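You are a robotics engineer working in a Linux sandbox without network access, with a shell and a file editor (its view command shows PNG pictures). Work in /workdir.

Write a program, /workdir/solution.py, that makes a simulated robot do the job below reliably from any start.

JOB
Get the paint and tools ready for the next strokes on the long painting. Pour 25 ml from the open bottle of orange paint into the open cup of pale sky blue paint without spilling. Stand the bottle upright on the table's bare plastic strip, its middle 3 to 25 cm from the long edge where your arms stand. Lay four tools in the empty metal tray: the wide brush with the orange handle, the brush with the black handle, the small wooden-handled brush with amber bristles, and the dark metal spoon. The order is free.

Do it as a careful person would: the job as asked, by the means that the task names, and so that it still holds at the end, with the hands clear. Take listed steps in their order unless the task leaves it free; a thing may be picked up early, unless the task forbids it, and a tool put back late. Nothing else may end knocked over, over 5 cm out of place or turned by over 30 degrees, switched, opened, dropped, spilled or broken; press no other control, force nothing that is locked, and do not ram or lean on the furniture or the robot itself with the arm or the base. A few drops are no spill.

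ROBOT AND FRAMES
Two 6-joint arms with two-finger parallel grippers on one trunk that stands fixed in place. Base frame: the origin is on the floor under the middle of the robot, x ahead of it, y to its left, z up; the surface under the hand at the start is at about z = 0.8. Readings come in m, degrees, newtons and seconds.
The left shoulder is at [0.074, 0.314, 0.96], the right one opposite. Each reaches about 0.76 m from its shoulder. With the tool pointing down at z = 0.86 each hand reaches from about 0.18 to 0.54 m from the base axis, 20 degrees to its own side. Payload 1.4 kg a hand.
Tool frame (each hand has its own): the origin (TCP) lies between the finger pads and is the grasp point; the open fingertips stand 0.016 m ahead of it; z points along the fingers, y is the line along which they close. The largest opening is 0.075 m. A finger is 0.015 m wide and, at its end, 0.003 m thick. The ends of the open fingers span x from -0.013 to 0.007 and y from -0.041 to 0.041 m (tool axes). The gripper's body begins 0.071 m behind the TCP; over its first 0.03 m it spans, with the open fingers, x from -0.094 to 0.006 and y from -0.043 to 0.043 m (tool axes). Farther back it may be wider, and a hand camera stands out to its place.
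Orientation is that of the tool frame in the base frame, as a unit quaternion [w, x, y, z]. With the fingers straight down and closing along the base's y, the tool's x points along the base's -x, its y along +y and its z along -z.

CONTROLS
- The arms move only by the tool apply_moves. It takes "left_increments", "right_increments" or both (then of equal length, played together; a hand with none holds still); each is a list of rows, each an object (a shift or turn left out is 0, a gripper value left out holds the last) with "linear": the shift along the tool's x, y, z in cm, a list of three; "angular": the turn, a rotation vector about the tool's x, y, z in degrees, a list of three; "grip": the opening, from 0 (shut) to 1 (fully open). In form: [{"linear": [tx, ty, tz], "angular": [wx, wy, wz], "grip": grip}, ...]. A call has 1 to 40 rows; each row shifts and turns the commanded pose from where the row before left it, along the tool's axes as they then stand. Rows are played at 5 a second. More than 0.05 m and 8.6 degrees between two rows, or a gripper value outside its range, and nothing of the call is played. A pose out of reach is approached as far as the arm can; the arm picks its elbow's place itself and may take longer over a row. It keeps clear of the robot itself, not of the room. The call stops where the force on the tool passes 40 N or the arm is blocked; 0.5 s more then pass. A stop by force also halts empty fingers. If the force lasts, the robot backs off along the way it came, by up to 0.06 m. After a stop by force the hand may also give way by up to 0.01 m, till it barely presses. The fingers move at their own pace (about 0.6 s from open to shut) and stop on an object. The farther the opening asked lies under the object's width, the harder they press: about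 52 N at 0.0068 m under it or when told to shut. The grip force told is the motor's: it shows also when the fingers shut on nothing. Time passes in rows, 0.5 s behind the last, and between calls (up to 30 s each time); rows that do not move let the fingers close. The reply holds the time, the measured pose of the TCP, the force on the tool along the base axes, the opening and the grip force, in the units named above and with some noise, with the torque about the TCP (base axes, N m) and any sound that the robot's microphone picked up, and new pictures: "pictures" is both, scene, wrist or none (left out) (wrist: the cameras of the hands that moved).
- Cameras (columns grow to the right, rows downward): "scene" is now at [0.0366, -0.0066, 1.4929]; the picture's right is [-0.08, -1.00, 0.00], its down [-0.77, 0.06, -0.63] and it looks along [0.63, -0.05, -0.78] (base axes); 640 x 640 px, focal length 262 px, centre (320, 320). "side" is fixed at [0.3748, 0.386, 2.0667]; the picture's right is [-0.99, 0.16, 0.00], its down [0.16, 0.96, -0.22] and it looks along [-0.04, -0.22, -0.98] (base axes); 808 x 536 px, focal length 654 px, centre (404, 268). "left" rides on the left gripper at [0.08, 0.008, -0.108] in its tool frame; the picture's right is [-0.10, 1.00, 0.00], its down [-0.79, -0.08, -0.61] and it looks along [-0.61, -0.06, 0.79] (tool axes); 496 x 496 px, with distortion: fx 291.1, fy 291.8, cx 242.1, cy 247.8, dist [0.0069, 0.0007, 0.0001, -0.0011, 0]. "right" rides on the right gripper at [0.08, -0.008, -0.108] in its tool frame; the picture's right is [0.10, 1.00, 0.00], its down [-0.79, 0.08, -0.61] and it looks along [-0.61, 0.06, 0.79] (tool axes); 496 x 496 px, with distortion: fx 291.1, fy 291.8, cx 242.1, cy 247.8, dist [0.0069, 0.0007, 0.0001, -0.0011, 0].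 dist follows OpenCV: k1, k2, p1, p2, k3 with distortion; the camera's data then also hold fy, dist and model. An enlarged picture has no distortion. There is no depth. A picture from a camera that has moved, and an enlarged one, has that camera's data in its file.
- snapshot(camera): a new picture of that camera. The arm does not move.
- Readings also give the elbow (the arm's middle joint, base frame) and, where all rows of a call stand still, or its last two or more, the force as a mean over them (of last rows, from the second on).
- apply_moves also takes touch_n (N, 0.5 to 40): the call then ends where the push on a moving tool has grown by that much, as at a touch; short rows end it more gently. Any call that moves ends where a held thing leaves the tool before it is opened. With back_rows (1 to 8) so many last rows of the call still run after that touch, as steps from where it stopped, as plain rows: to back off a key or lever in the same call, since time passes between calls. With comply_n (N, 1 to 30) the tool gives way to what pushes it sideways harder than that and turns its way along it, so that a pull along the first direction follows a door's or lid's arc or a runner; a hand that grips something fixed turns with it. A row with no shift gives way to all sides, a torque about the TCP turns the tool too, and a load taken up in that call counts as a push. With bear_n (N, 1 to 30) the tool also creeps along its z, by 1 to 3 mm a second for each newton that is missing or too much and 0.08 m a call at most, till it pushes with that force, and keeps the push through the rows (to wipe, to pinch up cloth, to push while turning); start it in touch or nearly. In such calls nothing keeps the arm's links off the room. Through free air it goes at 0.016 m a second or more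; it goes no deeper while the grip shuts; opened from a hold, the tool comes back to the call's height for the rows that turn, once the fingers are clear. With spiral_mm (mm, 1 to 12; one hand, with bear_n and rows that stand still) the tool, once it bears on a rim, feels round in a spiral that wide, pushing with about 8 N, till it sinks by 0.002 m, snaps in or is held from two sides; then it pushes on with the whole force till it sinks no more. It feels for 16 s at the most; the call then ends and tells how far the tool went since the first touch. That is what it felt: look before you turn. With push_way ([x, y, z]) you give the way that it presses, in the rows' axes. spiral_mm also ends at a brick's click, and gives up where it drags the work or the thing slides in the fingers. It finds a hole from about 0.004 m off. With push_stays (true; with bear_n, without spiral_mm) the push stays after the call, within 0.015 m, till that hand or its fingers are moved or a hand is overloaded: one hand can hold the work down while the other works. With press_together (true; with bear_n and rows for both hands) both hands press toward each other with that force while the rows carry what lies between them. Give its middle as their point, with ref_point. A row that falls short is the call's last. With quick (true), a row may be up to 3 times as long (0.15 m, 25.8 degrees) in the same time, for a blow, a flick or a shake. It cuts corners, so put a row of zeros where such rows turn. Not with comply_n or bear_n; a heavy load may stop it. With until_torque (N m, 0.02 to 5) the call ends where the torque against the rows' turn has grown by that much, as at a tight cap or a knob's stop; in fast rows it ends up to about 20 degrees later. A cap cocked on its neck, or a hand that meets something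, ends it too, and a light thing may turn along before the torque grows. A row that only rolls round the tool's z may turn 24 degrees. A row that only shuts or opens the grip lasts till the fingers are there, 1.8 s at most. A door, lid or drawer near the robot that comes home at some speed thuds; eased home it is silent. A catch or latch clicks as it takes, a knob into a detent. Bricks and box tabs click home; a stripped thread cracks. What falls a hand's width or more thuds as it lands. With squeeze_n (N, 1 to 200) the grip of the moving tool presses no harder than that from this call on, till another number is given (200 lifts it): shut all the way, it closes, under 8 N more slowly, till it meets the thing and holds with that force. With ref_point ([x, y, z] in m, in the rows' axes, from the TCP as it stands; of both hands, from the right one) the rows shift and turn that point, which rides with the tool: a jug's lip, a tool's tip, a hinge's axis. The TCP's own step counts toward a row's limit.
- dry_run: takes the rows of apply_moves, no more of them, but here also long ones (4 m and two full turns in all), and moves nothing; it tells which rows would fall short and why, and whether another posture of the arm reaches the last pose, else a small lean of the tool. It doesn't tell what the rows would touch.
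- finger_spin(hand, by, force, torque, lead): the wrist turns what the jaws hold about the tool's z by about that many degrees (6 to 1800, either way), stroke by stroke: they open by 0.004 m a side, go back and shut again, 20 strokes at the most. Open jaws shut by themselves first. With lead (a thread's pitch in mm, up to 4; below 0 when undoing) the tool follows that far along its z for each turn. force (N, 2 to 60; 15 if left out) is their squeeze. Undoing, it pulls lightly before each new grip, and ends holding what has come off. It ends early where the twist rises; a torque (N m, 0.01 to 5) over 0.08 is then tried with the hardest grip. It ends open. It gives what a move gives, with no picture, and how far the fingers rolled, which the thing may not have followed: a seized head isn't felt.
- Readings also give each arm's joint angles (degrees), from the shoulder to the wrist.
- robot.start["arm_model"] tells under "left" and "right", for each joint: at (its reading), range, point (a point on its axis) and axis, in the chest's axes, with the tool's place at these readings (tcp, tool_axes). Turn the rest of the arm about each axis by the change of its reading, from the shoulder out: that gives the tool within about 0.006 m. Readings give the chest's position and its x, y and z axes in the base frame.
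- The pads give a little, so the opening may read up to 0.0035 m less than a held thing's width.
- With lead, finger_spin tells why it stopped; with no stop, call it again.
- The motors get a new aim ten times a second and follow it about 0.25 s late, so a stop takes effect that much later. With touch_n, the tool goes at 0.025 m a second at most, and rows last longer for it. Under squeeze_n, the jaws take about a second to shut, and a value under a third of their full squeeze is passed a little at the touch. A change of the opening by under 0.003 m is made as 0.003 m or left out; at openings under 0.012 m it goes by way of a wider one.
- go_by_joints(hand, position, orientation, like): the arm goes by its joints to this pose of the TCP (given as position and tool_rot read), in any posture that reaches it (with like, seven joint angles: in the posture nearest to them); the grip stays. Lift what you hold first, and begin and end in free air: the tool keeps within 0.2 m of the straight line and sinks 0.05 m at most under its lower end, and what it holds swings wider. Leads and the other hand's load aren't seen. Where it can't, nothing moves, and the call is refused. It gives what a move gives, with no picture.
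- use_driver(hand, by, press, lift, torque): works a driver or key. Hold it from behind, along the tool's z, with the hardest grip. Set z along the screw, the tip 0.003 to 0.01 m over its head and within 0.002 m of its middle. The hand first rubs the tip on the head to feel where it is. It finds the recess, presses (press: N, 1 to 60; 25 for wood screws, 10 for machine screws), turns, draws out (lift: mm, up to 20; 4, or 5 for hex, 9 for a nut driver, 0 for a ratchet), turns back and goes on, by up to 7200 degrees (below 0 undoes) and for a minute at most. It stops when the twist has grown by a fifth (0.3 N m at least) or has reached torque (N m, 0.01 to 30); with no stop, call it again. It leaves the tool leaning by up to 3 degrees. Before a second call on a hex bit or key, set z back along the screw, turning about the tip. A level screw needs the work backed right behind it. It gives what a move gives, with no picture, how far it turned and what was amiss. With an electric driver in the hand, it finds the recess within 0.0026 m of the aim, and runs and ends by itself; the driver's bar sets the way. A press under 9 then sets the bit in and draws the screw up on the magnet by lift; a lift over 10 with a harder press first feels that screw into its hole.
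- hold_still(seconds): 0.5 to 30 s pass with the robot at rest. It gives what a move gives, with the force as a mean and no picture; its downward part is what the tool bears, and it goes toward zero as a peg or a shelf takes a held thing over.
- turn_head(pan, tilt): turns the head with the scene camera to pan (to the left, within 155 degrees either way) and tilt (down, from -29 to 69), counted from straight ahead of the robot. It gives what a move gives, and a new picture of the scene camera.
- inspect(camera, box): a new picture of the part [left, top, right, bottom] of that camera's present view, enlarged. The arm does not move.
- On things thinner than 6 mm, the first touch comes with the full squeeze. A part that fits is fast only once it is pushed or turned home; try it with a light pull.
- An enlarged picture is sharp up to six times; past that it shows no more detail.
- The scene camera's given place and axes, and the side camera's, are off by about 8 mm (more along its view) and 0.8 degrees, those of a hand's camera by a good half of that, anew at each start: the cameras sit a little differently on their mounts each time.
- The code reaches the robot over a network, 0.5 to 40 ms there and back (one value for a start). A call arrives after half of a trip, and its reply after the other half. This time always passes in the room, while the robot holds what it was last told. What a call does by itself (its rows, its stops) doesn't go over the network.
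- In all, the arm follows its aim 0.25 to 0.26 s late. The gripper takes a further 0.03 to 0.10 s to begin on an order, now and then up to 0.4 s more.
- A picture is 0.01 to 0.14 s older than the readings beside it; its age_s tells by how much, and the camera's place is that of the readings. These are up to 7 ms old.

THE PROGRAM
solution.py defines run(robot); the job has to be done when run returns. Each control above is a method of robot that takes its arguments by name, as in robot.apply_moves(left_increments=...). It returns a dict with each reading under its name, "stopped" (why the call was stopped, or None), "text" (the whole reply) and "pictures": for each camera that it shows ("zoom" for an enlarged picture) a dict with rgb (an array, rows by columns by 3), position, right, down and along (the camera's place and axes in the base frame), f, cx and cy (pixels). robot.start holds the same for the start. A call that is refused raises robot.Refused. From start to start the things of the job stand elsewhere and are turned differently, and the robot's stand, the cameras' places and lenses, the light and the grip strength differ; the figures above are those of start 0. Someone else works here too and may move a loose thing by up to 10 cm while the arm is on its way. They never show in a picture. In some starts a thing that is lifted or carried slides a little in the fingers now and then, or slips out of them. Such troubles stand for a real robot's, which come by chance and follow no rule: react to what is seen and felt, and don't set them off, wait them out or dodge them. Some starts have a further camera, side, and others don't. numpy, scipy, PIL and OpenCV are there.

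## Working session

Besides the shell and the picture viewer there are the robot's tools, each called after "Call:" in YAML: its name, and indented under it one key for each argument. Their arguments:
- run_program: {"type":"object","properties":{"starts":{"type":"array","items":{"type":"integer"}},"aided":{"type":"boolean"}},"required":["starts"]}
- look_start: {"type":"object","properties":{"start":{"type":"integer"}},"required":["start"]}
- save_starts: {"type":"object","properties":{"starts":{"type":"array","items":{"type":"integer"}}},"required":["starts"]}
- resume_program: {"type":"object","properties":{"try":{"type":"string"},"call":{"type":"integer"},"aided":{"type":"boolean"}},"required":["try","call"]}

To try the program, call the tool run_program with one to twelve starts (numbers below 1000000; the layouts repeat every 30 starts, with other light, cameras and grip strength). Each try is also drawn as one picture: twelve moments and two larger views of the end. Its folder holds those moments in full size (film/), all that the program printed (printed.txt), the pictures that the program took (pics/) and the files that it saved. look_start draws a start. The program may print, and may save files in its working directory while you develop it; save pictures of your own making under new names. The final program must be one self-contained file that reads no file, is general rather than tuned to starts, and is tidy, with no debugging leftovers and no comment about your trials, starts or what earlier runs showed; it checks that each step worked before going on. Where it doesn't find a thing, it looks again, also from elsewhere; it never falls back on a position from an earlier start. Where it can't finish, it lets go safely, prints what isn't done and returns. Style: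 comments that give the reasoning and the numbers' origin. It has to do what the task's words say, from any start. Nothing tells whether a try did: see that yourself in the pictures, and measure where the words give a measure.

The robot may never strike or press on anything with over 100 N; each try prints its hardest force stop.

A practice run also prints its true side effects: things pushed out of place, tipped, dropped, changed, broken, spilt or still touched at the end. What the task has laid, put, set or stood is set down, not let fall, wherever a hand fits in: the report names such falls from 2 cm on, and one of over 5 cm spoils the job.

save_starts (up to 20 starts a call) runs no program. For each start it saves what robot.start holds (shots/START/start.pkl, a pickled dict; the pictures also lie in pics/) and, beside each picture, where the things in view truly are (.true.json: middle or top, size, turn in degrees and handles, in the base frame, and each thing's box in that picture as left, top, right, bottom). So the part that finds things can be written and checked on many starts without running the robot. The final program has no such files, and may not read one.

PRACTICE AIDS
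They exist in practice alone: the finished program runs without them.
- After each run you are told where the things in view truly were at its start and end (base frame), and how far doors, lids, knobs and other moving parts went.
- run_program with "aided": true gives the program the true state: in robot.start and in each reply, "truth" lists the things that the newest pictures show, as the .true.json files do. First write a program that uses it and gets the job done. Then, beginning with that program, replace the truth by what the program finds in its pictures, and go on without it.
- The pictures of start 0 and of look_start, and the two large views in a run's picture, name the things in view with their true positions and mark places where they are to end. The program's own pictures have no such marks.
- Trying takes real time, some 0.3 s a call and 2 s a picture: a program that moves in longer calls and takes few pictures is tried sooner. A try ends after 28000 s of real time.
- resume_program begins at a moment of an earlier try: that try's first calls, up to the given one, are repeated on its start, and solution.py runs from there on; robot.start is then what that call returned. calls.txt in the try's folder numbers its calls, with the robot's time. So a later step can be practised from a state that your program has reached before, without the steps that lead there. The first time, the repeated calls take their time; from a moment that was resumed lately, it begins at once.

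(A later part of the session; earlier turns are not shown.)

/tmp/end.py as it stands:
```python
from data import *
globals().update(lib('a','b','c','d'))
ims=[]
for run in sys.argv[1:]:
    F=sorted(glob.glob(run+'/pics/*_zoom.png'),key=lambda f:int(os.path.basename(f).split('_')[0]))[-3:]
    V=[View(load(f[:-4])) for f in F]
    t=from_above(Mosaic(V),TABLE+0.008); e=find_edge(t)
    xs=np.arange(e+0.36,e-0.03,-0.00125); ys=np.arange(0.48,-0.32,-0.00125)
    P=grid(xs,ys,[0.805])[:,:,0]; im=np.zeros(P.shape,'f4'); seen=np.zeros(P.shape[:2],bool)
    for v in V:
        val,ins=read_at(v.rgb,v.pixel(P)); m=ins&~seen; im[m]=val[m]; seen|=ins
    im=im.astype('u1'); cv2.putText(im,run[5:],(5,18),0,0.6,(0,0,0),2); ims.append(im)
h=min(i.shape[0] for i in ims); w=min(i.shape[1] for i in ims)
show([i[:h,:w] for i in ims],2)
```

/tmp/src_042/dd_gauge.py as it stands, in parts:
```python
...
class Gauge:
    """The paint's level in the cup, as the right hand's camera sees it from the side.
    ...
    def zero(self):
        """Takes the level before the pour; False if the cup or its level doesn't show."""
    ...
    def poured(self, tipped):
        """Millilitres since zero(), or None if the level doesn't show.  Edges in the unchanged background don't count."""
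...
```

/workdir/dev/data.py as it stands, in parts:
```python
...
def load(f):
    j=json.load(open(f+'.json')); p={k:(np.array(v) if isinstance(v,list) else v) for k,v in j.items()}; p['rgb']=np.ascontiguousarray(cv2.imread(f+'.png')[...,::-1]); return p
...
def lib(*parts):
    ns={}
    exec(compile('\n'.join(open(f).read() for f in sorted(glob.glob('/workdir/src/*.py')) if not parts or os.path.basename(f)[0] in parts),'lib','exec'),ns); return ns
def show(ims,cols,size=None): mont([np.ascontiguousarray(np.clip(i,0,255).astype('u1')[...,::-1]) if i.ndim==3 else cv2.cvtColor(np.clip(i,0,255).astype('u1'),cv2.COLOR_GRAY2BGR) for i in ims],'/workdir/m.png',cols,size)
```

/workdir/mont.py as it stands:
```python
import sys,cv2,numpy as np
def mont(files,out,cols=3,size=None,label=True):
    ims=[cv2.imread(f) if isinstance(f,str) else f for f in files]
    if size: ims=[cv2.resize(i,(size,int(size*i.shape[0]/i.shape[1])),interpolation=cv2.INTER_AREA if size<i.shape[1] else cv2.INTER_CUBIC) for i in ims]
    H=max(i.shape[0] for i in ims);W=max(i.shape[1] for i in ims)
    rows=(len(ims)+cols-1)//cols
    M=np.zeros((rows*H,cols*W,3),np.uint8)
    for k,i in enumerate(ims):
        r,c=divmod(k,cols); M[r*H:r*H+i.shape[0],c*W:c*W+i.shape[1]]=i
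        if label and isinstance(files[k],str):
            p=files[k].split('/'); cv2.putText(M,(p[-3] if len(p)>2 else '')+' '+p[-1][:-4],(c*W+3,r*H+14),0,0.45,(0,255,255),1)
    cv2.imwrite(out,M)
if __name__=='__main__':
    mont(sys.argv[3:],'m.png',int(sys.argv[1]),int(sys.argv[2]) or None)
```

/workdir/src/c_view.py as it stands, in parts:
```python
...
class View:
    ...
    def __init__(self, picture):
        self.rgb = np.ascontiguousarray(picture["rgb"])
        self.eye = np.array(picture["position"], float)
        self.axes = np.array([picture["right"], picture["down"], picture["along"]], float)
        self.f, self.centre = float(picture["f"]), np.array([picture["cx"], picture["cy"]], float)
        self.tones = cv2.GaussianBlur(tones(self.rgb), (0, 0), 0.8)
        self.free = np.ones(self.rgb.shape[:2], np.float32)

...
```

```bash
cd /workdir && cat > /tmp/m2.py <<'E'
from data import *
ims=[]
for n in (210,215,223,232,235,238,265,274,280,283,441):
    im=load(f'runs/043_start72/pics/{n}_left')['rgb'].copy(); cv2.putText(im,str(n),(5,28),0,1,(255,255,255),2); ims.append(cv2.resize(im,(320,320),interpolation=cv2.INTER_AREA))
show(ims,4)
E
./py /tmp/m2.py; sed -n 180,212p runs/043_start72/calls.txt | tr '\n' ';'
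```

```text
180 212.2 s apply_moves;181 213.0 s apply_moves;182 213.7 s apply_moves;183 214.4 s apply_moves;184 214.4 s snapshot;185 215.3 s apply_moves;186 217.0 s apply_moves;187 217.7 s apply_moves;188 218.4 s apply_moves;189 218.4 s snapshot;190 219.2 s apply_moves;191 219.9 s apply_moves;192 220.7 s apply_moves;193 221.4 s apply_moves;194 222.9 s apply_moves;195 223.6 s apply_moves;196 223.6 s snapshot;197 224.4 s apply_moves;198 225.2 s apply_moves;199 225.9 s apply_moves;200 227.3 s apply_moves;201 229.1 s apply_moves;202 229.8 s apply_moves;203 230.5 s apply_moves;204 231.2 s apply_moves;205 231.2 s snapshot;206 238.9 s apply_moves;207 238.9 s snapshot;208 240.2 s apply_moves;209 246.8 s apply_moves;210 246.8 s snapshot;211 248.0 s apply_moves;212 248.8 s apply_moves;
```

View /workdir/m.png

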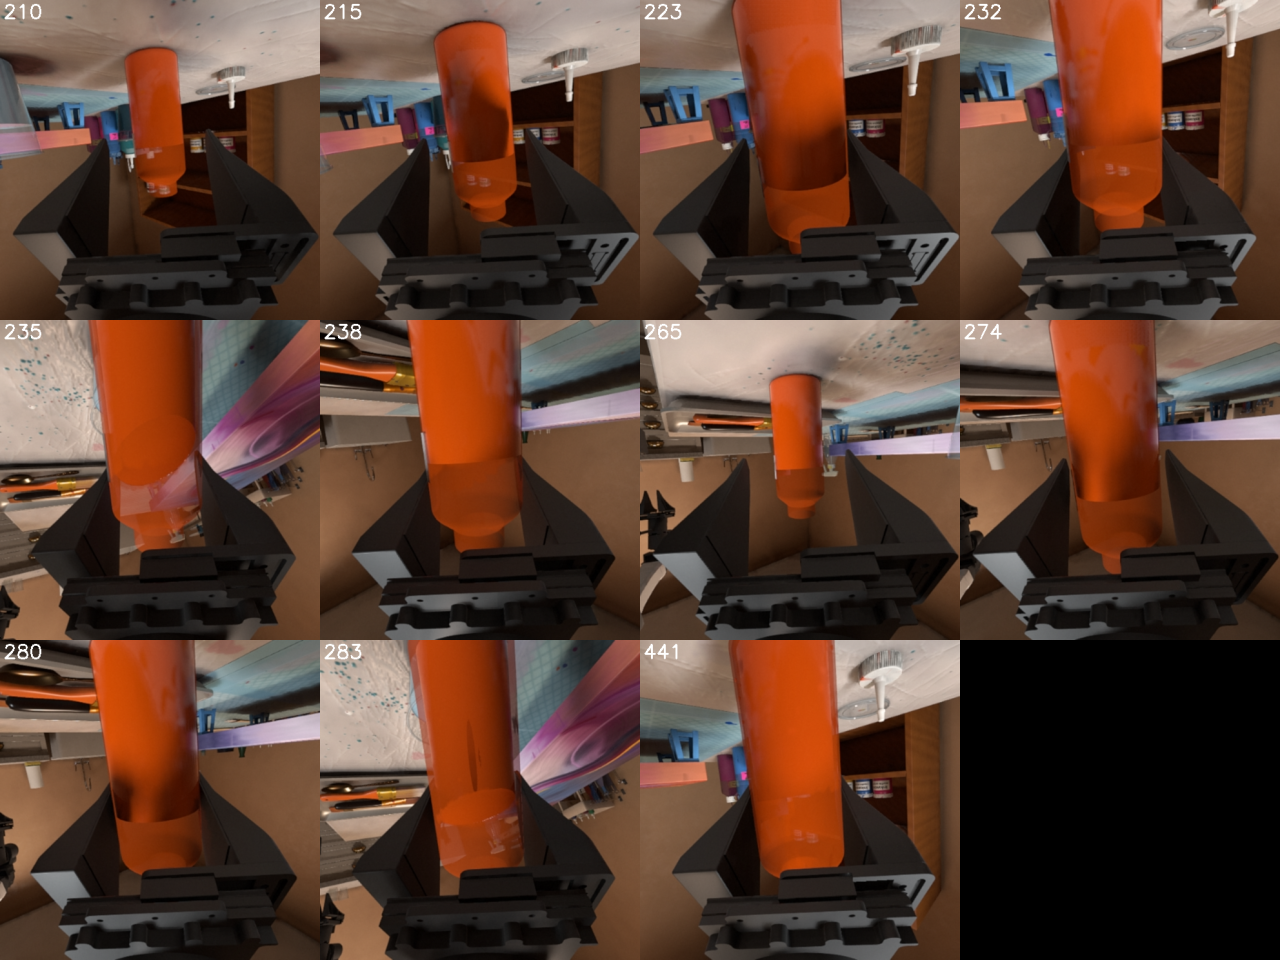

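Call:
run_program:
  starts: [74,75,76,77,78,79,80,81,82,83,84,85]

```text
start 74: the program ran to its end; ended at 399 s after 414 calls; force stops 0; side effects: none; picture: runs/044_start74/film.png
truly, at the start (base frame, m): orange squeeze bottle middle [0.505, 0.387, 0.879], turned 9.0 degrees; sky blue paint cup middle [0.52, 0.21, 0.847], turned -90.0 degrees; bare front strip top [0.41, 0.081, 0.8], turned -90.0 degrees; wide orange brush middle [0.461, 0.132, 0.809], turned -180.0 degrees; metal drip tray middle [0.428, -0.15, 0.811], turned 180.0 degrees; black mop brush middle [0.421, 0.036, 0.81], turned 0.0 degrees; small amber brush middle [0.439, -0.307, 0.804], turned 180.0 degrees; old spoon middle [0.338, 0.252, 0.803], turned 139.0 degrees; orange nozzle cap middle [0.4, 0.5, 0.826], turned -90.0 degrees; sky blue cup lid middle [0.48, 0.6, 0.803], turned -90.0 degrees; canvas riser middle [0.73, -0.192, 0.83], turned -76.0 degrees; aqua cup lid middle [0.673, 0.613, 0.886], turned 10.0 degrees; aqua paint cup middle [0.673, 0.613, 0.843], turned 10.0 degrees; viridian cup lid middle [0.719, 0.532, 0.898], turned -50.0 degrees; viridian paint cup middle [0.719, 0.531, 0.849], turned -50.0 degrees
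truly, at the end (base frame, m): orange squeeze bottle middle [0.401, 0.054, 0.879], turned -48.0 degrees; sky blue paint cup middle [0.52, 0.21, 0.847], turned -90.0 degrees; bare front strip top [0.41, 0.081, 0.8], turned -90.0 degrees; wide orange brush middle [0.44, -0.136, 0.813], turned -175.0 degrees; metal drip tray middle [0.431, -0.152, 0.811], turned -180.0 degrees; black mop brush middle [0.419, -0.186, 0.814], turned 3.0 degrees; small amber brush middle [0.464, -0.218, 0.808], turned -179.0 degrees; old spoon middle [0.458, -0.09, 0.807], turned 179.0 degrees; orange nozzle cap middle [0.4, 0.5, 0.826], turned -90.0 degrees; sky blue cup lid middle [0.48, 0.6, 0.803], turned -90.0 degrees
truly, parts that move: spray trigger turns from 0 (shut) to 20 (open) degrees: -0 at the start, -0 to -0 on the way, -0 at the end; teal nozzle tip turns from 0 (shut) to 130 (open) degrees: -0 at the start, -0 to -0 on the way, -0 at the end
Poured 24.0 ml.

start 75: the program ran to its end; ended at 525 s after 475 calls; force stops 0; side effects: none; picture: runs/044_start75/film.png
truly, at the start (base frame, m): orange squeeze bottle middle [0.489, 0.402, 0.879], turned -21.0 degrees; sky blue paint cup middle [0.461, 0.264, 0.847], turned -11.0 degrees; bare front strip top [0.41, 0.131, 0.8], turned -90.0 degrees; wide orange brush middle [0.421, 0.165, 0.809], turned 0.0 degrees; metal drip tray middle [0.385, -0.076, 0.811], turned 174.0 degrees; black mop brush middle [0.448, 0.096, 0.81], turned 6.0 degrees; small amber brush middle [0.403, -0.266, 0.804], turned -151.0 degrees; old spoon middle [0.331, 0.315, 0.803], turned 125.0 degrees; orange nozzle tip middle [0.4, 0.55, 0.851], turned -90.0 degrees; orange nozzle cap middle [0.4, 0.55, 0.826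], turned -90.0 degrees; sky blue cup lid middle [0.48, 0.65, 0.803], turned -90.0 degrees; canvas riser middle [0.73, -0.142, 0.83], turned -76.0 degrees; aqua cup lid middle [0.673, 0.663, 0.886], turned 10.0 degrees; aqua paint cup middle [0.673, 0.663, 0.843], turned 10.0 degrees
truly, at the end (base frame, m): orange squeeze bottle middle [0.393, 0.107, 0.879], turned -61.0 degrees; sky blue paint cup middle [0.461, 0.264, 0.847], turned -11.0 degrees; bare front strip top [0.41, 0.131, 0.8], turned -90.0 degrees; wide orange brush middle [0.379, -0.09, 0.818], turned -5.0 degrees; metal drip tray middle [0.385, -0.074, 0.811], turned 174.0 degrees; black mop brush middle [0.361, -0.124, 0.814], turned -2.0 degrees; small amber brush middle [0.342, -0.148, 0.808], turned 176.0 degrees; old spoon middle [0.37, -0.041, 0.807], turned 172.0 degrees; orange nozzle cap middle [0.4, 0.55, 0.826], turned -90.0 degrees; sky blue cup lid middle [0.48, 0.65, 0.803], turned -90.0 degrees
truly, parts that move: teal nozzle tip turns from 0 (shut) to 130 (open) degrees: -0 at the start, -0 to -0 on the way, -0 at the end
the wide brush needs a second look
the black brush needs a second look
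the spoon needs a second look
the tray isn't to be reached or seen
Poured 23.6 ml.

start 76: the program ran to its end; ended at 376 s after 411 calls; force stops 0; side effects: none; picture: runs/044_start76/film.png
truly, at the start (base frame, m): orange squeeze bottle middle [0.443, 0.424, 0.879], turned 55.0 degrees; sky blue paint cup middle [0.52, 0.26, 0.847], turned -90.0 degrees; bare front strip top [0.41, 0.131, 0.8], turned -90.0 degrees; wide orange brush middle [0.421, 0.165, 0.809], turned 0.0 degrees; metal drip tray middle [0.425, -0.08, 0.811], turned 0.0 degrees; black mop brush middle [0.421, 0.086, 0.81], turned 0.0 degrees; small amber brush middle [0.363, -0.25, 0.804], turned -17.0 degrees; old spoon middle [0.332, 0.231, 0.803], turned 6.0 degrees; orange nozzle tip middle [0.4, 0.55, 0.851], turned -90.0 degrees; orange nozzle cap middle [0.4, 0.55, 0.826], turned -90.0 degrees; sky blue cup lid middle [0.48, 0.65, 0.803], turned -90.0 degrees; canvas riser middle [0.73, -0.142, 0.83], turned -76.0 degrees; aqua cup lid middle [0.673, 0.663, 0.886], turned 10.0 degrees; aqua paint cup middle [0.673, 0.663, 0.843], turned 10.0 degrees
truly, at the end (base frame, m): orange squeeze bottle middle [0.42, 0.106, 0.879], turned 8.0 degrees; sky blue paint cup middle [0.52, 0.26, 0.847], turned -90.0 degrees; bare front strip top [0.41, 0.131, 0.8], turned -90.0 degrees; wide orange brush middle [0.434, -0.058, 0.813], turned 1.0 degrees; metal drip tray middle [0.425, -0.081, 0.811], turned 0.0 degrees; black mop brush middle [0.434, -0.109, 0.814], turned -12.0 degrees; small amber brush middle [0.387, -0.141, 0.808], turned 1.0 degrees; old spoon middle [0.384, -0.015, 0.807], turned 1.0 degrees; orange nozzle cap middle [0.4, 0.55, 0.826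], turned -90.0 degrees; sky blue cup lid middle [0.48, 0.65, 0.803], turned -90.0 degrees
truly, parts that move: teal nozzle tip turns from 0 (shut) to 130 (open) degrees: -0 at the start, -0 to -0 on the way, -0 at the end
Poured 25.6 ml.

start 77: the program ran to its end; ended at 417 s after 406 calls; force stops 0; side effects: none; picture: runs/044_start77/film.png
truly, at the start (base frame, m): orange squeeze bottle middle [0.38, 0.447, 0.879], turned 108.0 degrees; sky blue paint cup middle [0.488, 0.333, 0.847], turned 21.0 degrees; bare front strip top [0.41, 0.131, 0.8], turned -90.0 degrees; wide orange brush middle [0.421, 0.165, 0.809], turned 0.0 degrees; metal drip tray middle [0.433, -0.121, 0.811], turned 84.0 degrees; black mop brush middle [0.364, 0.094, 0.81], turned 172.0 degrees; small amber brush middle [0.478, -0.354, 0.804], turned -29.0 degrees; old spoon middle [0.341, 0.255, 0.803], turned 20.0 degrees; orange nozzle tip middle [0.4, 0.55, 0.851], turned -90.0 degrees; orange nozzle cap middle [0.4, 0.55, 0.826], turned -90.0 degrees; sky blue cup lid middle [0.48, 0.65, 0.803], turned -90.0 degrees; canvas riser middle [0.73, -0.142, 0.83], turned -76.0 degrees; aqua cup lid middle [0.673, 0.663, 0.886], turned 10.0 degrees; aqua paint cup middle [0.673, 0.663, 0.843], turned 10.0 degrees
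truly, at the end (base frame, m): orange squeeze bottle middle [0.409, 0.122, 0.879], turned 26.0 degrees; sky blue paint cup middle [0.488, 0.333, 0.847], turned 21.0 degrees; bare front strip top [0.41, 0.131, 0.8], turned -90.0 degrees; wide orange brush middle [0.424, -0.11, 0.813], turned -93.0 degrees; metal drip tray middle [0.438, -0.122, 0.811], turned 84.0 degrees; black mop brush middle [0.486, -0.127, 0.814], turned -97.0 degrees; small amber brush middle [0.506, -0.187, 0.808], turned 81.0 degrees; old spoon middle [0.384, -0.055, 0.807], turned -96.0 degrees; orange nozzle cap middle [0.4, 0.55, 0.826], turned -90.0 degrees; sky blue cup lid middle [0.48, 0.65, 0.803], turned -90.0 degrees
truly, parts that move: spray trigger turns from 0 (shut) to 20 (open) degrees: -0 at the start, -0 to -0 on the way, -0 at the end; teal nozzle tip turns from 0 (shut) to 130 (open) degrees: -0 at the start, -0 to -0 on the way, -0 at the end
the black brush needs a second look
Poured 25.0 ml.

start 78: the program ran to its end; ended at 454 s after 448 calls; force stops 0; side effects: none; picture: runs/044_start78/film.png
truly, at the start (base frame, m): orange squeeze bottle middle [0.425, 0.273, 0.879], turned 87.0 degrees; sky blue paint cup middle [0.594, 0.293, 0.847], turned 91.0 degrees; bare front strip top [0.46, 0.031, 0.8], turned -90.0 degrees; wide orange brush middle [0.449, 0.049, 0.809], turned 4.0 degrees; metal drip tray middle [0.475, -0.18, 0.811], turned 0.0 degrees; black mop brush middle [0.443, -0.034, 0.81], turned -180.0 degrees; small amber brush middle [0.523, -0.384, 0.804], turned 158.0 degrees; old spoon middle [0.407, 0.163, 0.803], turned 9.0 degrees; orange nozzle cap middle [0.45, 0.45, 0.826], turned -90.0 degrees; sky blue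 cup lid middle [0.53, 0.55, 0.803], turned -90.0 degrees; canvas riser middle [0.78, -0.242, 0.83], turned -76.0 degrees; aqua cup lid middle [0.723, 0.563, 0.886], turned 10.0 degrees; aqua paint cup middle [0.723, 0.563, 0.843], turned 10.0 degrees
truly, at the end (base frame, m): orange squeeze bottle middle [0.459, 0.217, 0.879], turned 73.0 degrees; sky blue paint cup middle [0.594, 0.293, 0.847], turned 91.0 degrees; bare front strip top [0.46, 0.031, 0.8], turned -90.0 degrees; wide orange brush middle [0.486, -0.164, 0.813], turned 1.0 degrees; metal drip tray middle [0.477, -0.184, 0.811], turned 0.0 degrees; black mop brush middle [0.476, -0.212, 0.814], turned -179.0 degrees; small amber brush middle [0.44, -0.247, 0.808], turned -179.0 degrees; old spoon middle [0.444, -0.133, 0.807], turned 0.0 degrees; orange nozzle cap middle [0.45, 0.45, 0.826], turned -90.0 degrees; sky blue cup lid middle [0.53, 0.55, 0.803], turned -90.0 degrees
truly, parts that move: spray trigger turns from 0 (shut) to 20 (open) degrees: -0 at the start, -0 to -0 on the way, -0 at the end; teal nozzle tip turns from 0 (shut) to 130 (open) degrees: -0 at the start, -0 to -0 on the way, -0 at the end
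the bottle has slid down and has to be taken anew
Poured 24.6 ml.

start 79: the program ran to its end; ended at 410 s after 420 calls; force stops 0; side effects: none; picture: runs/044_start79/film.png
truly, at the start (base frame, m): orange squeeze bottle middle [0.37, 0.399, 0.879], turned 11.0 degrees; sky blue paint cup middle [0.449, 0.304, 0.847], turned 180.0 degrees; bare front strip top [0.36, 0.081, 0.8], turned -90.0 degrees; wide orange brush middle [0.371, 0.115, 0.809], turned 0.0 degrees; metal drip tray middle [0.345, -0.116, 0.811], turned 175.0 degrees; black mop brush middle [0.342, 0.051, 0.81], turned 179.0 degrees; small amber brush middle [0.384, -0.393, 0.804], turned -85.0 degrees; old spoon middle [0.336, 0.2, 0.803], turned -173.0 degrees; orange nozzle cap middle [0.35, 0.5, 0.826], turned -90.0 degrees; sky blue cup lid middle [0.43, 0.6, 0.803], turned -90.0 degrees; canvas riser middle [0.68, -0.192, 0.83], turned -76.0 degrees; aqua cup lid middle [0.623, 0.613, 0.886], turned 10.0 degrees; aqua paint cup middle [0.623, 0.613, 0.843], turned 10.0 degrees; viridian cup lid middle [0.669, 0.532, 0.898], turned -50.0 degrees; viridian paint cup middle [0.669, 0.531, 0.849], turned -50.0 degrees; mint paint bottle middle [0.697, 0.626, 0.881], turned -70.0 degrees
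truly, at the end (base frame, m): orange squeeze bottle middle [0.368, 0.086, 0.879], turned -67.0 degrees; sky blue paint cup middle [0.449, 0.304, 0.847], turned 180.0 degrees; bare front strip top [0.36, 0.081, 0.8], turned -90.0 degrees; wide orange brush middle [0.352, -0.092, 0.813], turned -2.0 degrees; metal drip tray middle [0.345, -0.117, 0.811], turned 175.0 degrees; black mop brush middle [0.348, -0.136, 0.814], turned 177.0 degrees; small amber brush middle [0.297, -0.176, 0.808], turned -4.0 degrees; old spoon middle [0.31, -0.042, 0.807], turned 177.0 degrees; orange nozzle cap middle [0.35, 0.5, 0.826], turned -90.0 degrees; sky blue cup lid middle [0.43, 0.6, 0.803], turned -90.0 degrees
truly, parts that move: mint flip top turns from 0 (shut) to 130 (open) degrees: -0 at the start, -0 to -0 on the way, -0 at the end; spray trigger turns from 0 (shut) to 20 (open) degrees: -0 at the start, -0 to -0 on the way, -0 at the end; teal nozzle tip turns from 0 (shut) to 130 (open) degrees: -0 at the start, -0 to -0 on the way, -0 at the end
the wide brush needs a second look
the spoon needs a second look
Poured 24.7 ml.

start 80: the program ran to its end; ended at 412 s after 411 calls; force stops 0; side effects: none; picture: runs/044_start80/film.png
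truly, at the start (base frame, m): orange squeeze bottle middle [0.384, 0.457, 0.879], turned -10.0 degrees; sky blue paint cup middle [0.52, 0.26, 0.847], turned -90.0 degrees; bare front strip top [0.41, 0.131, 0.8], turned -90.0 degrees; wide orange brush middle [0.421, 0.165, 0.809], turned 0.0 degrees; metal drip tray middle [0.424, -0.098, 0.811], turned -88.0 degrees; black mop brush middle [0.346, 0.098, 0.81], turned -176.0 degrees; small amber brush middle [0.488, -0.355, 0.804], turned -47.0 degrees; old spoon middle [0.336, 0.295, 0.803], turned -21.0 degrees; orange nozzle tip middle [0.4, 0.55, 0.851], turned -90.0 degrees; orange nozzle cap middle [0.4, 0.55, 0.826], turned -90.0 degrees; sky blue cup lid middle [0.48, 0.65, 0.803], turned -90.0 degrees; canvas riser middle [0.73, -0.142, 0.83], turned -76.0 degrees; aqua cup lid middle [0.673, 0.663, 0.886], turned 10.0 degrees; aqua paint cup middle [0.673, 0.663, 0.843], turned 10.0 degrees
truly, at the end (base frame, m): orange squeeze bottle middle [0.386, 0.146, 0.879], turned -104.0 degrees; sky blue paint cup middle [0.52, 0.26, 0.847], turned -90.0 degrees; bare front strip top [0.41, 0.131, 0.8], turned -90.0 degrees; wide orange brush middle [0.403, -0.11, 0.813], turned -87.0 degrees; metal drip tray middle [0.426, -0.098, 0.811], turned -88.0 degrees; black mop brush middle [0.46, -0.101, 0.814], turned -86.0 degrees; small amber brush middle [0.506, -0.093, 0.808], turned 90.0 degrees; old spoon middle [0.357, -0.108, 0.807], turned -87.0 degrees; orange nozzle cap middle [0.4, 0.55, 0.826], turned -90.0 degrees; sky blue cup lid middle [0.48, 0.65, 0.803], turned -90.0 degrees
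truly, parts that move: spray trigger turns from 0 (shut) to 20 (open) degrees: -0 at the start, -0 to -0 on the way, -0 at the end; teal nozzle tip turns from 0 (shut) to 130 (open) degrees: -0 at the start, -0 to -0 on the way, -0 at the end
the small brush needs a second look
Poured 25.6 ml.

start 81: the program ran to its end; ended at 400 s after 434 calls; force stops 0; side effects: none; picture: runs/044_start81/film.png
truly, at the start (base frame, m): orange squeeze bottle middle [0.523, 0.407, 0.879], turned -26.0 degrees; sky blue paint cup middle [0.527, 0.295, 0.847], turned 152.0 degrees; bare front strip top [0.41, 0.131, 0.8], turned -90.0 degrees; wide orange brush middle [0.421, 0.165, 0.809], turned 0.0 degrees; metal drip tray middle [0.407, -0.085, 0.811], turned -177.0 degrees; black mop brush middle [0.421, 0.086, 0.81], turned 0.0 degrees; small amber brush middle [0.441, -0.312, 0.804], turned -141.0 degrees; old spoon middle [0.343, 0.307, 0.803], turned -162.0 degrees; orange nozzle tip middle [0.4, 0.55, 0.851], turned -90.0 degrees; orange nozzle cap middle [0.4, 0.55, 0.826], turned -90.0 degrees; sky blue cup lid middle [0.48, 0.65, 0.803], turned -90.0 degrees; canvas riser middle [0.73, -0.142, 0.83], turned -76.0 degrees; aqua cup lid middle [0.673, 0.663, 0.886], turned 10.0 degrees; aqua paint cup middle [0.673, 0.663, 0.843], turned 10.0 degrees
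truly, at the end (base frame, m): orange squeeze bottle middle [0.406, 0.429, 0.879], turned 13.0 degrees; sky blue paint cup middle [0.527, 0.295, 0.847], turned 152.0 degrees; bare front strip top [0.41, 0.131, 0.8], turned -90.0 degrees; wide orange brush middle [0.408, -0.065, 0.813], turned 5.0 degrees; metal drip tray middle [0.407, -0.083, 0.811], turned -177.0 degrees; black mop brush middle [0.431, -0.112, 0.814], turned 6.0 degrees; small amber brush middle [0.437, -0.145, 0.808], turned -174.0 degrees; old spoon middle [0.365, -0.025, 0.807], turned -175.0 degrees; orange nozzle tip middle [0.4, 0.55, 0.851], turned -90.0 degrees; orange nozzle cap middle [0.4, 0.55, 0.826], turned -90.0 degrees; sky blue cup lid middle [0.48, 0.65, 0.803], turned -90.0 degrees
truly, parts that move: spray trigger turns from 0 (shut) to 20 (open) degrees: -0 at the start, -0 to -0 on the way, -0 at the end; teal nozzle tip turns from 0 (shut) to 130 (open) degrees: -0 at the start, -0 to -0 on the way, -0 at the end
Poured 26.2 ml.

start 82: the program ran to its end; ended at 377 s after 382 calls; force stops 0; side effects: none; picture: runs/044_start82/film.png
truly, at the start (base frame, m): orange squeeze bottle middle [0.481, 0.45, 0.879], turned -71.0 degrees; sky blue paint cup middle [0.513, 0.33, 0.847], turned -1.0 degrees; bare front strip top [0.41, 0.131, 0.8], turned -90.0 degrees; wide orange brush middle [0.421, 0.165, 0.809], turned 0.0 degrees; metal drip tray middle [0.425, -0.08, 0.811], turned 0.0 degrees; black mop brush middle [0.421, 0.086, 0.81], turned 0.0 degrees; small amber brush middle [0.439, -0.376, 0.804], turned 127.0 degrees; old spoon middle [0.38, 0.289, 0.803], turned -128.0 degrees; orange nozzle tip middle [0.4, 0.55, 0.851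], turned -90.0 degrees; orange nozzle cap middle [0.4, 0.55, 0.826], turned -90.0 degrees; sky blue cup lid middle [0.48, 0.65, 0.803], turned -90.0 degrees; canvas riser middle [0.73, -0.142, 0.83], turned -76.0 degrees; aqua cup lid middle [0.673, 0.663, 0.886], turned 10.0 degrees; aqua paint cup middle [0.673, 0.663, 0.843], turned 10.0 degrees
truly, at the end (base frame, m): orange squeeze bottle middle [0.408, 0.376, 0.879], turned -47.0 degrees; sky blue paint cup middle [0.513, 0.33, 0.847], turned -1.0 degrees; bare front strip top [0.41, 0.131, 0.8], turned -90.0 degrees; wide orange brush middle [0.428, -0.053, 0.813], turned -2.0 degrees; metal drip tray middle [0.426, -0.084, 0.811], turned 1.0 degrees; black mop brush middle [0.429, -0.108, 0.814], turned 2.0 degrees; small amber brush middle [0.387, -0.163, 0.808], turned -179.0 degrees; old spoon middle [0.464, -0.01, 0.807], turned -179.0 degrees; orange nozzle tip middle [0.4, 0.55, 0.851], turned -90.0 degrees; orange nozzle cap middle [0.4, 0.55, 0.826], turned -90.0 degrees; sky blue cup lid middle [0.48, 0.65, 0.803], turned -90.0 degrees
truly, parts that move: spray trigger turns from 0 (shut) to 20 (open) degrees: -0 at the start, -0 to -0 on the way, -0 at the end; teal nozzle tip turns from 0 (shut) to 130 (open) degrees: -0 at the start, -0 to -0 on the way, -0 at the end
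Poured 25.4 ml.

start 83: the program ran to its end; ended at 352 s after 360 calls; force stops 0; side effects: none; picture: runs/044_start83/film.png
truly, at the start (base frame, m): orange squeeze bottle middle [0.459, 0.306, 0.879], turned -34.0 degrees; sky blue paint cup middle [0.47, 0.21, 0.847], turned -90.0 degrees; bare front strip top [0.36, 0.081, 0.8], turned -90.0 degrees; wide orange brush middle [0.371, 0.115, 0.809], turned 0.0 degrees; metal drip tray middle [0.375, -0.13, 0.811], turned 0.0 degrees; black mop brush middle [0.314, 0.023, 0.81], turned 179.0 degrees; small amber brush middle [0.38, -0.306, 0.804], turned -31.0 degrees; old spoon middle [0.312, 0.368, 0.803], turned 73.0 degrees; orange nozzle cap middle [0.35, 0.5, 0.826], turned -90.0 degrees; canvas riser middle [0.68, -0.192, 0.83], turned -76.0 degrees; sky blue cup lid middle [0.43, 0.6, 0.803], turned -90.0 degrees; canvas riser middle [0.676, 0.374, 0.83], turned -90.0 degrees; spray trigger middle [0.806, -0.41, 0.956], turned to -0.0 degrees (shut 0.0, open 20.0); viridian cup lid middle [0.669, 0.532, 0.898], turned -50.0 degrees; spray bottle middle [0.822, -0.382, 0.877], turned 60.0 degrees; viridian paint cup middle [0.669, 0.531, 0.849], turned -50.0 degrees
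truly, at the end (base frame, m): orange squeeze bottle middle [0.379, 0.062, 0.879], turned -86.0 degrees; sky blue paint cup middle [0.47, 0.21, 0.847], turned -90.0 degrees; bare front strip top [0.36, 0.081, 0.8], turned -90.0 degrees; wide orange brush middle [0.385, -0.115, 0.813], turned -8.0 degrees; metal drip tray middle [0.376, -0.135, 0.811], turned -1.0 degrees; black mop brush middle [0.364, -0.16, 0.814], turned 173.0 degrees; small amber brush middle [0.337, -0.199, 0.808], turned -5.0 degrees; old spoon middle [0.404, -0.07, 0.807], turned 2.0 degrees; orange nozzle cap middle [0.35, 0.5, 0.826], turned -90.0 degrees; sky blue cup lid middle [0.43, 0.6, 0.803], turned -90.0 degrees
truly, parts that move: spray trigger turns from 0 (shut) to 20 (open) degrees: -0 at the start, -0 to -0 on the way, -0 at the end; teal nozzle tip turns from 0 (shut) to 130 (open) degrees: -0 at the start, -0 to -0 on the way, -0 at the end
Poured 24.2 ml.

start 84: the program ran to its end; ended at 366 s after 379 calls; force stops 0; side effects: none; picture: runs/044_start84/film.png
truly, at the start (base frame, m): orange squeeze bottle middle [0.451, 0.384, 0.879], turned 176.0 degrees; sky blue paint cup middle [0.52, 0.16, 0.847], turned -90.0 degrees; bare front strip top [0.41, 0.031, 0.8], turned -90.0 degrees; wide orange brush middle [0.421, 0.065, 0.809], turned 0.0 degrees; metal drip tray middle [0.425, -0.18, 0.811], turned 0.0 degrees; black mop brush middle [0.421, -0.014, 0.81], turned 0.0 degrees; small amber brush middle [0.417, -0.356, 0.804], turned 178.0 degrees; old spoon middle [0.334, 0.191, 0.803], turned -43.0 degrees; orange nozzle cap middle [0.4, 0.45, 0.826], turned -90.0 degrees; sky blue cup lid middle [0.48, 0.55, 0.803], turned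 -90.0 degrees; canvas riser middle [0.73, -0.242, 0.83], turned -76.0 degrees; aqua cup lid middle [0.673, 0.563, 0.886], turned 10.0 degrees; aqua paint cup middle [0.673, 0.563, 0.843], turned 10.0 degrees; viridian cup lid middle [0.719, 0.482, 0.898], turned -50.0 degrees; viridian paint cup middle [0.719, 0.481, 0.849], turned -50.0 degrees; mint paint bottle middle [0.747, 0.576, 0.881], turned -70.0 degrees
truly, at the end (base frame, m): orange squeeze bottle middle [0.392, 0.013, 0.879], turned 109.0 degrees; sky blue paint cup middle [0.52, 0.16, 0.847], turned -90.0 degrees; bare front strip top [0.41, 0.031, 0.8], turned -90.0 degrees; wide orange brush middle [0.437, -0.155, 0.814], turned 1.0 degrees; metal drip tray middle [0.426, -0.176, 0.811], turned 0.0 degrees; black mop brush middle [0.412, -0.212, 0.814], turned 1.0 degrees; small amber brush middle [0.388, -0.245, 0.808], turned -179.0 degrees; old spoon middle [0.388, -0.124, 0.807], turned 3.0 degrees; orange nozzle cap middle [0.4, 0.45, 0.826], turned -90.0 degrees; sky blue cup lid middle [0.48, 0.55, 0.803], turned -90.0 degrees
truly, parts that move: mint flip top turns from 0 (shut) to 130 (open) degrees: -0 at the start, -0 to -0 on the way, -0 at the end; spray trigger turns from 0 (shut) to 20 (open) degrees: -0 at the start, -0 to -0 on the way, -0 at the end; teal nozzle tip turns from 0 (shut) to 130 (open) degrees: -0 at the start, -0 to -0 on the way, -0 at the end
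Poured 25.1 ml.

start 85: the program ran to its end; ended at 471 s after 538 calls; force stops 0; side effects: none; picture: runs/044_start85/film.png
truly, at the start (base frame, m): orange squeeze bottle middle [0.506, 0.261, 0.879], turned -163.0 degrees; sky blue paint cup middle [0.471, 0.156, 0.847], turned -2.0 degrees; bare front strip top [0.41, 0.031, 0.8], turned -90.0 degrees; wide orange brush middle [0.421, 0.065, 0.809], turned 0.0 degrees; metal drip tray middle [0.425, -0.18, 0.811], turned 0.0 degrees; black mop brush middle [0.41, 0.002, 0.81], turned -1.0 degrees; small amber brush middle [0.489, -0.437, 0.804], turned -45.0 degrees; old spoon middle [0.333, 0.237, 0.803], turned -27.0 degrees; orange nozzle tip middle [0.4, 0.45, 0.851], turned -90.0 degrees; orange nozzle cap middle [0.4, 0.45, 0.826], turned -90.0 degrees; sky blue cup lid middle [0.48, 0.55, 0.803], turned -90.0 degrees; canvas riser middle [0.73, -0.242, 0.83], turned -76.0 degrees; canvas riser middle [0.726, 0.324, 0.83], turned -90.0 degrees
truly, at the end (base frame, m): orange squeeze bottle middle [0.408, 0.014, 0.879], turned 179.0 degrees; sky blue paint cup middle [0.471, 0.156, 0.847], turned -2.0 degrees; bare front strip top [0.41, 0.031, 0.8], turned -90.0 degrees; wide orange brush middle [0.447, -0.148, 0.813], turned 5.0 degrees; metal drip tray middle [0.426, -0.177, 0.811], turned 0.0 degrees; black mop brush middle [0.41, -0.207, 0.814], turned 4.0 degrees; small amber brush middle [0.454, -0.252, 0.808], turned 3.0 degrees; old spoon middle [0.398, -0.115, 0.807], turned 1.0 degrees; orange nozzle cap middle [0.4, 0.45, 0.826], turned -90.0 degrees; sky blue cup lid middle [0.48, 0.55, 0.803], turned -90.0 degrees
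truly, parts that move: spray trigger turns from 0 (shut) to 20 (open) degrees: -0 at the start, -0 to -0 on the way, -0 at the end; teal nozzle tip turns from 0 (shut) to 130 (open) degrees: -0 at the start, -0 to -0 on the way, -0 at the end
the spoon needs a second look
Poured 25.0 ml.
```

```bash
cd /workdir && ./py /tmp/end.py runs/044_start7[4-9] && cp m.png /tmp/mA.png && ./py /tmp/end.py runs/044_start8*; grep -n "snapshot\|turn_head\|hold_still\|inspect" runs/044_start75/calls.txt | awk -F'[: ]' '$2<340{printf "%s@%s%s ",$2,$3,substr($5,1,1)}'; echo; awk '{print $4}' runs/044_start85/calls.txt | sort | uniq -c;  grep "hold_still" runs/044_start85/calls.txt
```

```text
1@1.1t 2@1.1s 3@1.3s 8@12.3i 9@12.4i 10@12.4i 11@23.1t 12@23.2i 13@23.2i 14@23.2i 15@24.5t 16@26.9t 17@26.9i 18@26.9i 19@27.0i 20@28.2t 22@33.2s 25@40.5s 28@47.8s 31@54.9s 35@63.8s 37@68.2i 38@68.2i 39@68.3i 40@80.3t 41@80.3i 42@80.4i 43@80.4i 44@81.7t 45@84.1t 46@84.2i 47@84.2i 48@84.2i 49@85.5t 51@92.1s 53@97.1i 54@97.1i 55@97.1i 57@112.2s 59@113.6s 80@132.6i 97@149.0i 98@149.0i 99@149.1i 102@165.2s 104@170.0i 105@170.0i 106@170.1i 109@185.5s 112@187.8s 155@224.1i 156@224.2i 157@224.2i 160@240.6s 162@242.1s 182@259.9i 201@279.6i 202@279.6i 203@279.7i 205@294.5s 207@295.9s 226@315.0i 245@333.4i 246@333.4i 247@333.5i 249@347.9s 251@349.5s 272@368.6i 288@386.1i 289@386.1i 290@386.1i 295@402.2s 302@408.4s 307@412.5s 314@418.6s 316@425.5s 320@428.2i 323@436.9h 324@436.9s 325@437.2i 326@437.4i 327@437.4s 329@439.4i 332@441.0i 333@441.1s 335@442.4i 336@442.5s 338@443.7i 339@443.8s 
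    320 apply_moves
      2 hold_still
    122 inspect
     93 snapshot
      1 turn_head
234 304.7 s hold_still
508 434.5 s hold_still
```

View /tmp/mA.png

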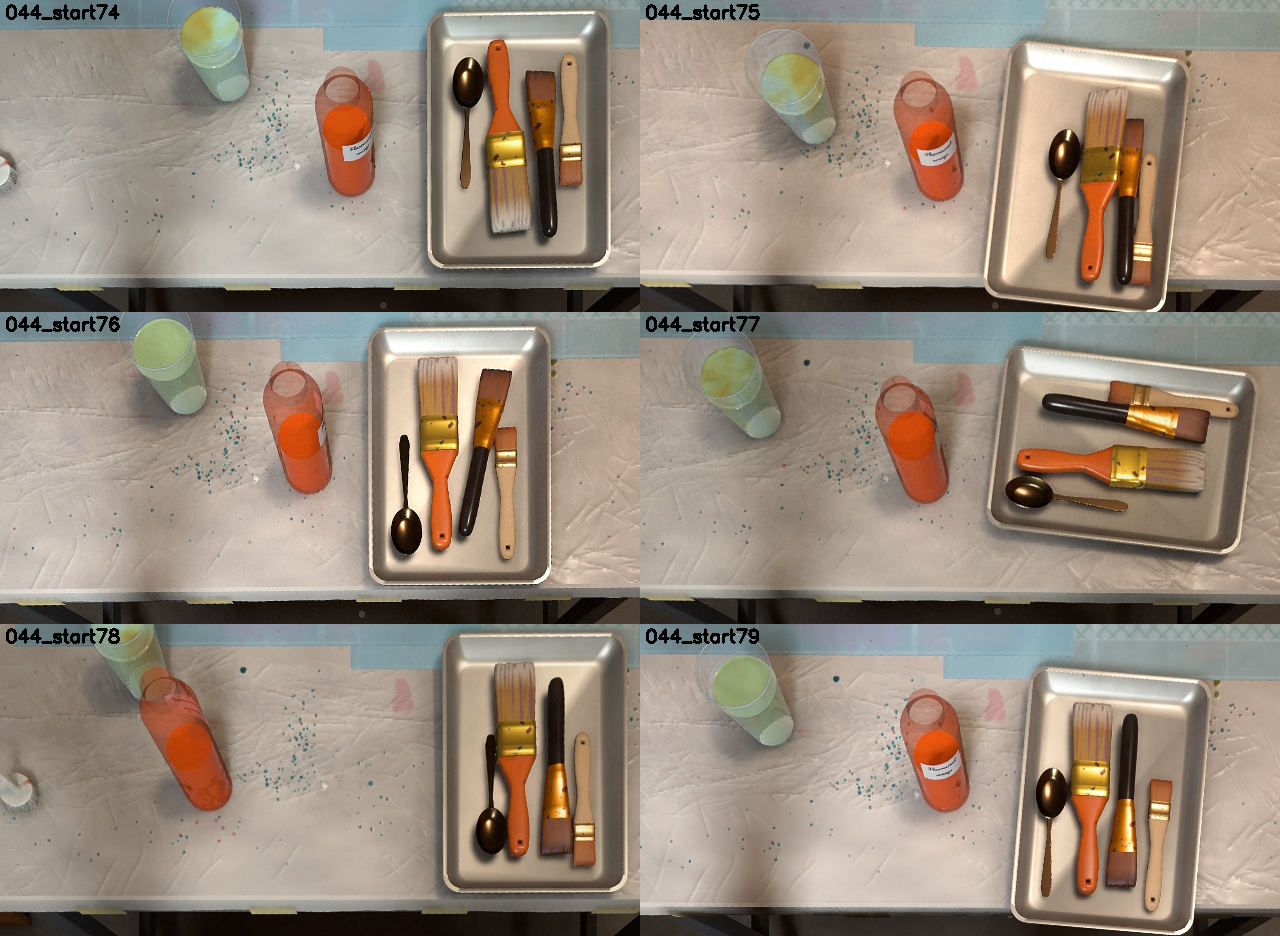

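View /workdir/m.png

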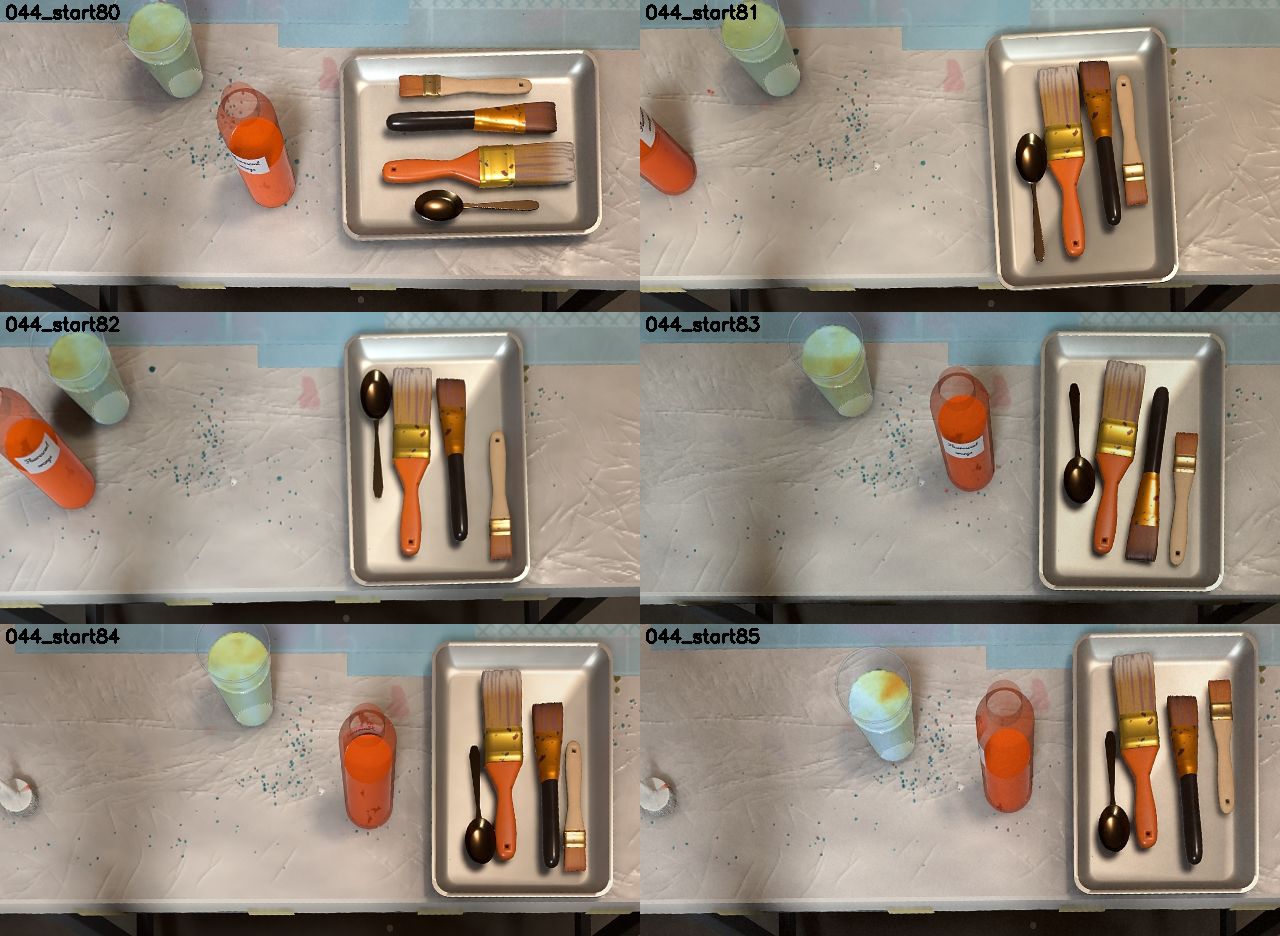

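```bash
cd /workdir && cat > /tmp/g1.py <<'E'
from data import *
globals().update(lib())
run=sys.argv[1]
F=sorted(glob.glob(run+'/pics/*_zoom.png'),key=lambda f:int(os.path.basename(f).split('_')[0]))
Z=[f[:-4] for f in F if json.load(open(f[:-4]+'.json'))['position'][2]<1.2]
n0=int(os.path.basename(Z[0]).split('_')[0])
W=[f[:-4] for f in sorted(glob.glob(run+'/pics/*_right.png')) if int(os.path.basename(f).split('_')[0])<n0][-1]
class R:
    def __init__(s): s.i=0
    def snapshot(s,camera): return {'pictures':{'right':load(W)}}
    def inspect(s,camera,box): s.i+=1; return {'pictures':{'zoom':load(Z[s.i-1])}}
r=R(); g=Gauge(r,np.array(eval(sys.argv[2]))); print(g.zero(),g.fit,g.base*1000)
out=[]
while r.i<len(Z):
    ml=g.poured(tipped=r.i<len(Z)-3); out.append('X' if ml is None else '%.1f'%ml)
print(' '.join(out))
ims=[]
for k in np.linspace(1,len(Z)-1,8).astype(int):
    im=load(Z[k])['rgb'].copy(); im=cv2.resize(im,(320,int(320*im.shape[0]/im.shape[1])),interpolation=cv2.INTER_AREA); cv2.putText(im,'%d %s'%(k,out[k-2] if k>1 else 'zero'),(5,18),0,0.6,(255,255,255),2); ims.append(im)
show(ims,4)
E
./py /tmp/g1.py runs/044_start85 "(0.471,0.156)"
```

```text
True [ 3.5318 -4.4074  1.8238 -0.0033] 59.30000000000041
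0.4 0.0 0.0 0.0 0.0 0.0 0.0 -0.4 0.0 0.0 0.0 0.0 0.0 0.0 0.0 0.0 -0.4 0.0 0.0 -0.7 -0.4 -0.4 -0.7 -0.4 -0.4 -0.4 -0.7 -0.4 -0.4 -0.4 -0.4 -0.7 -0.7 -0.4 -0.4 -0.4 -0.7 -0.7 -0.7 -0.4 -0.7 0.0 -1.1 -0.7 -0.7 -0.4 0.0 0.0 0.0 0.4 0.0 0.4 0.4 0.4 0.0 0.0 0.4 0.4 0.4 0.4 0.4 0.4 0.4 0.0 0.0 0.0 0.4 0.4 0.4 0.4 0.4 0.4 0.4 0.4 3.3 5.6 7.4 10.0 11.5 12.7 14.9 15.7 16.8 18.0 19.1 19.9 21.4 21.6 22.2 23.3 24.5 24.5 24.5
```

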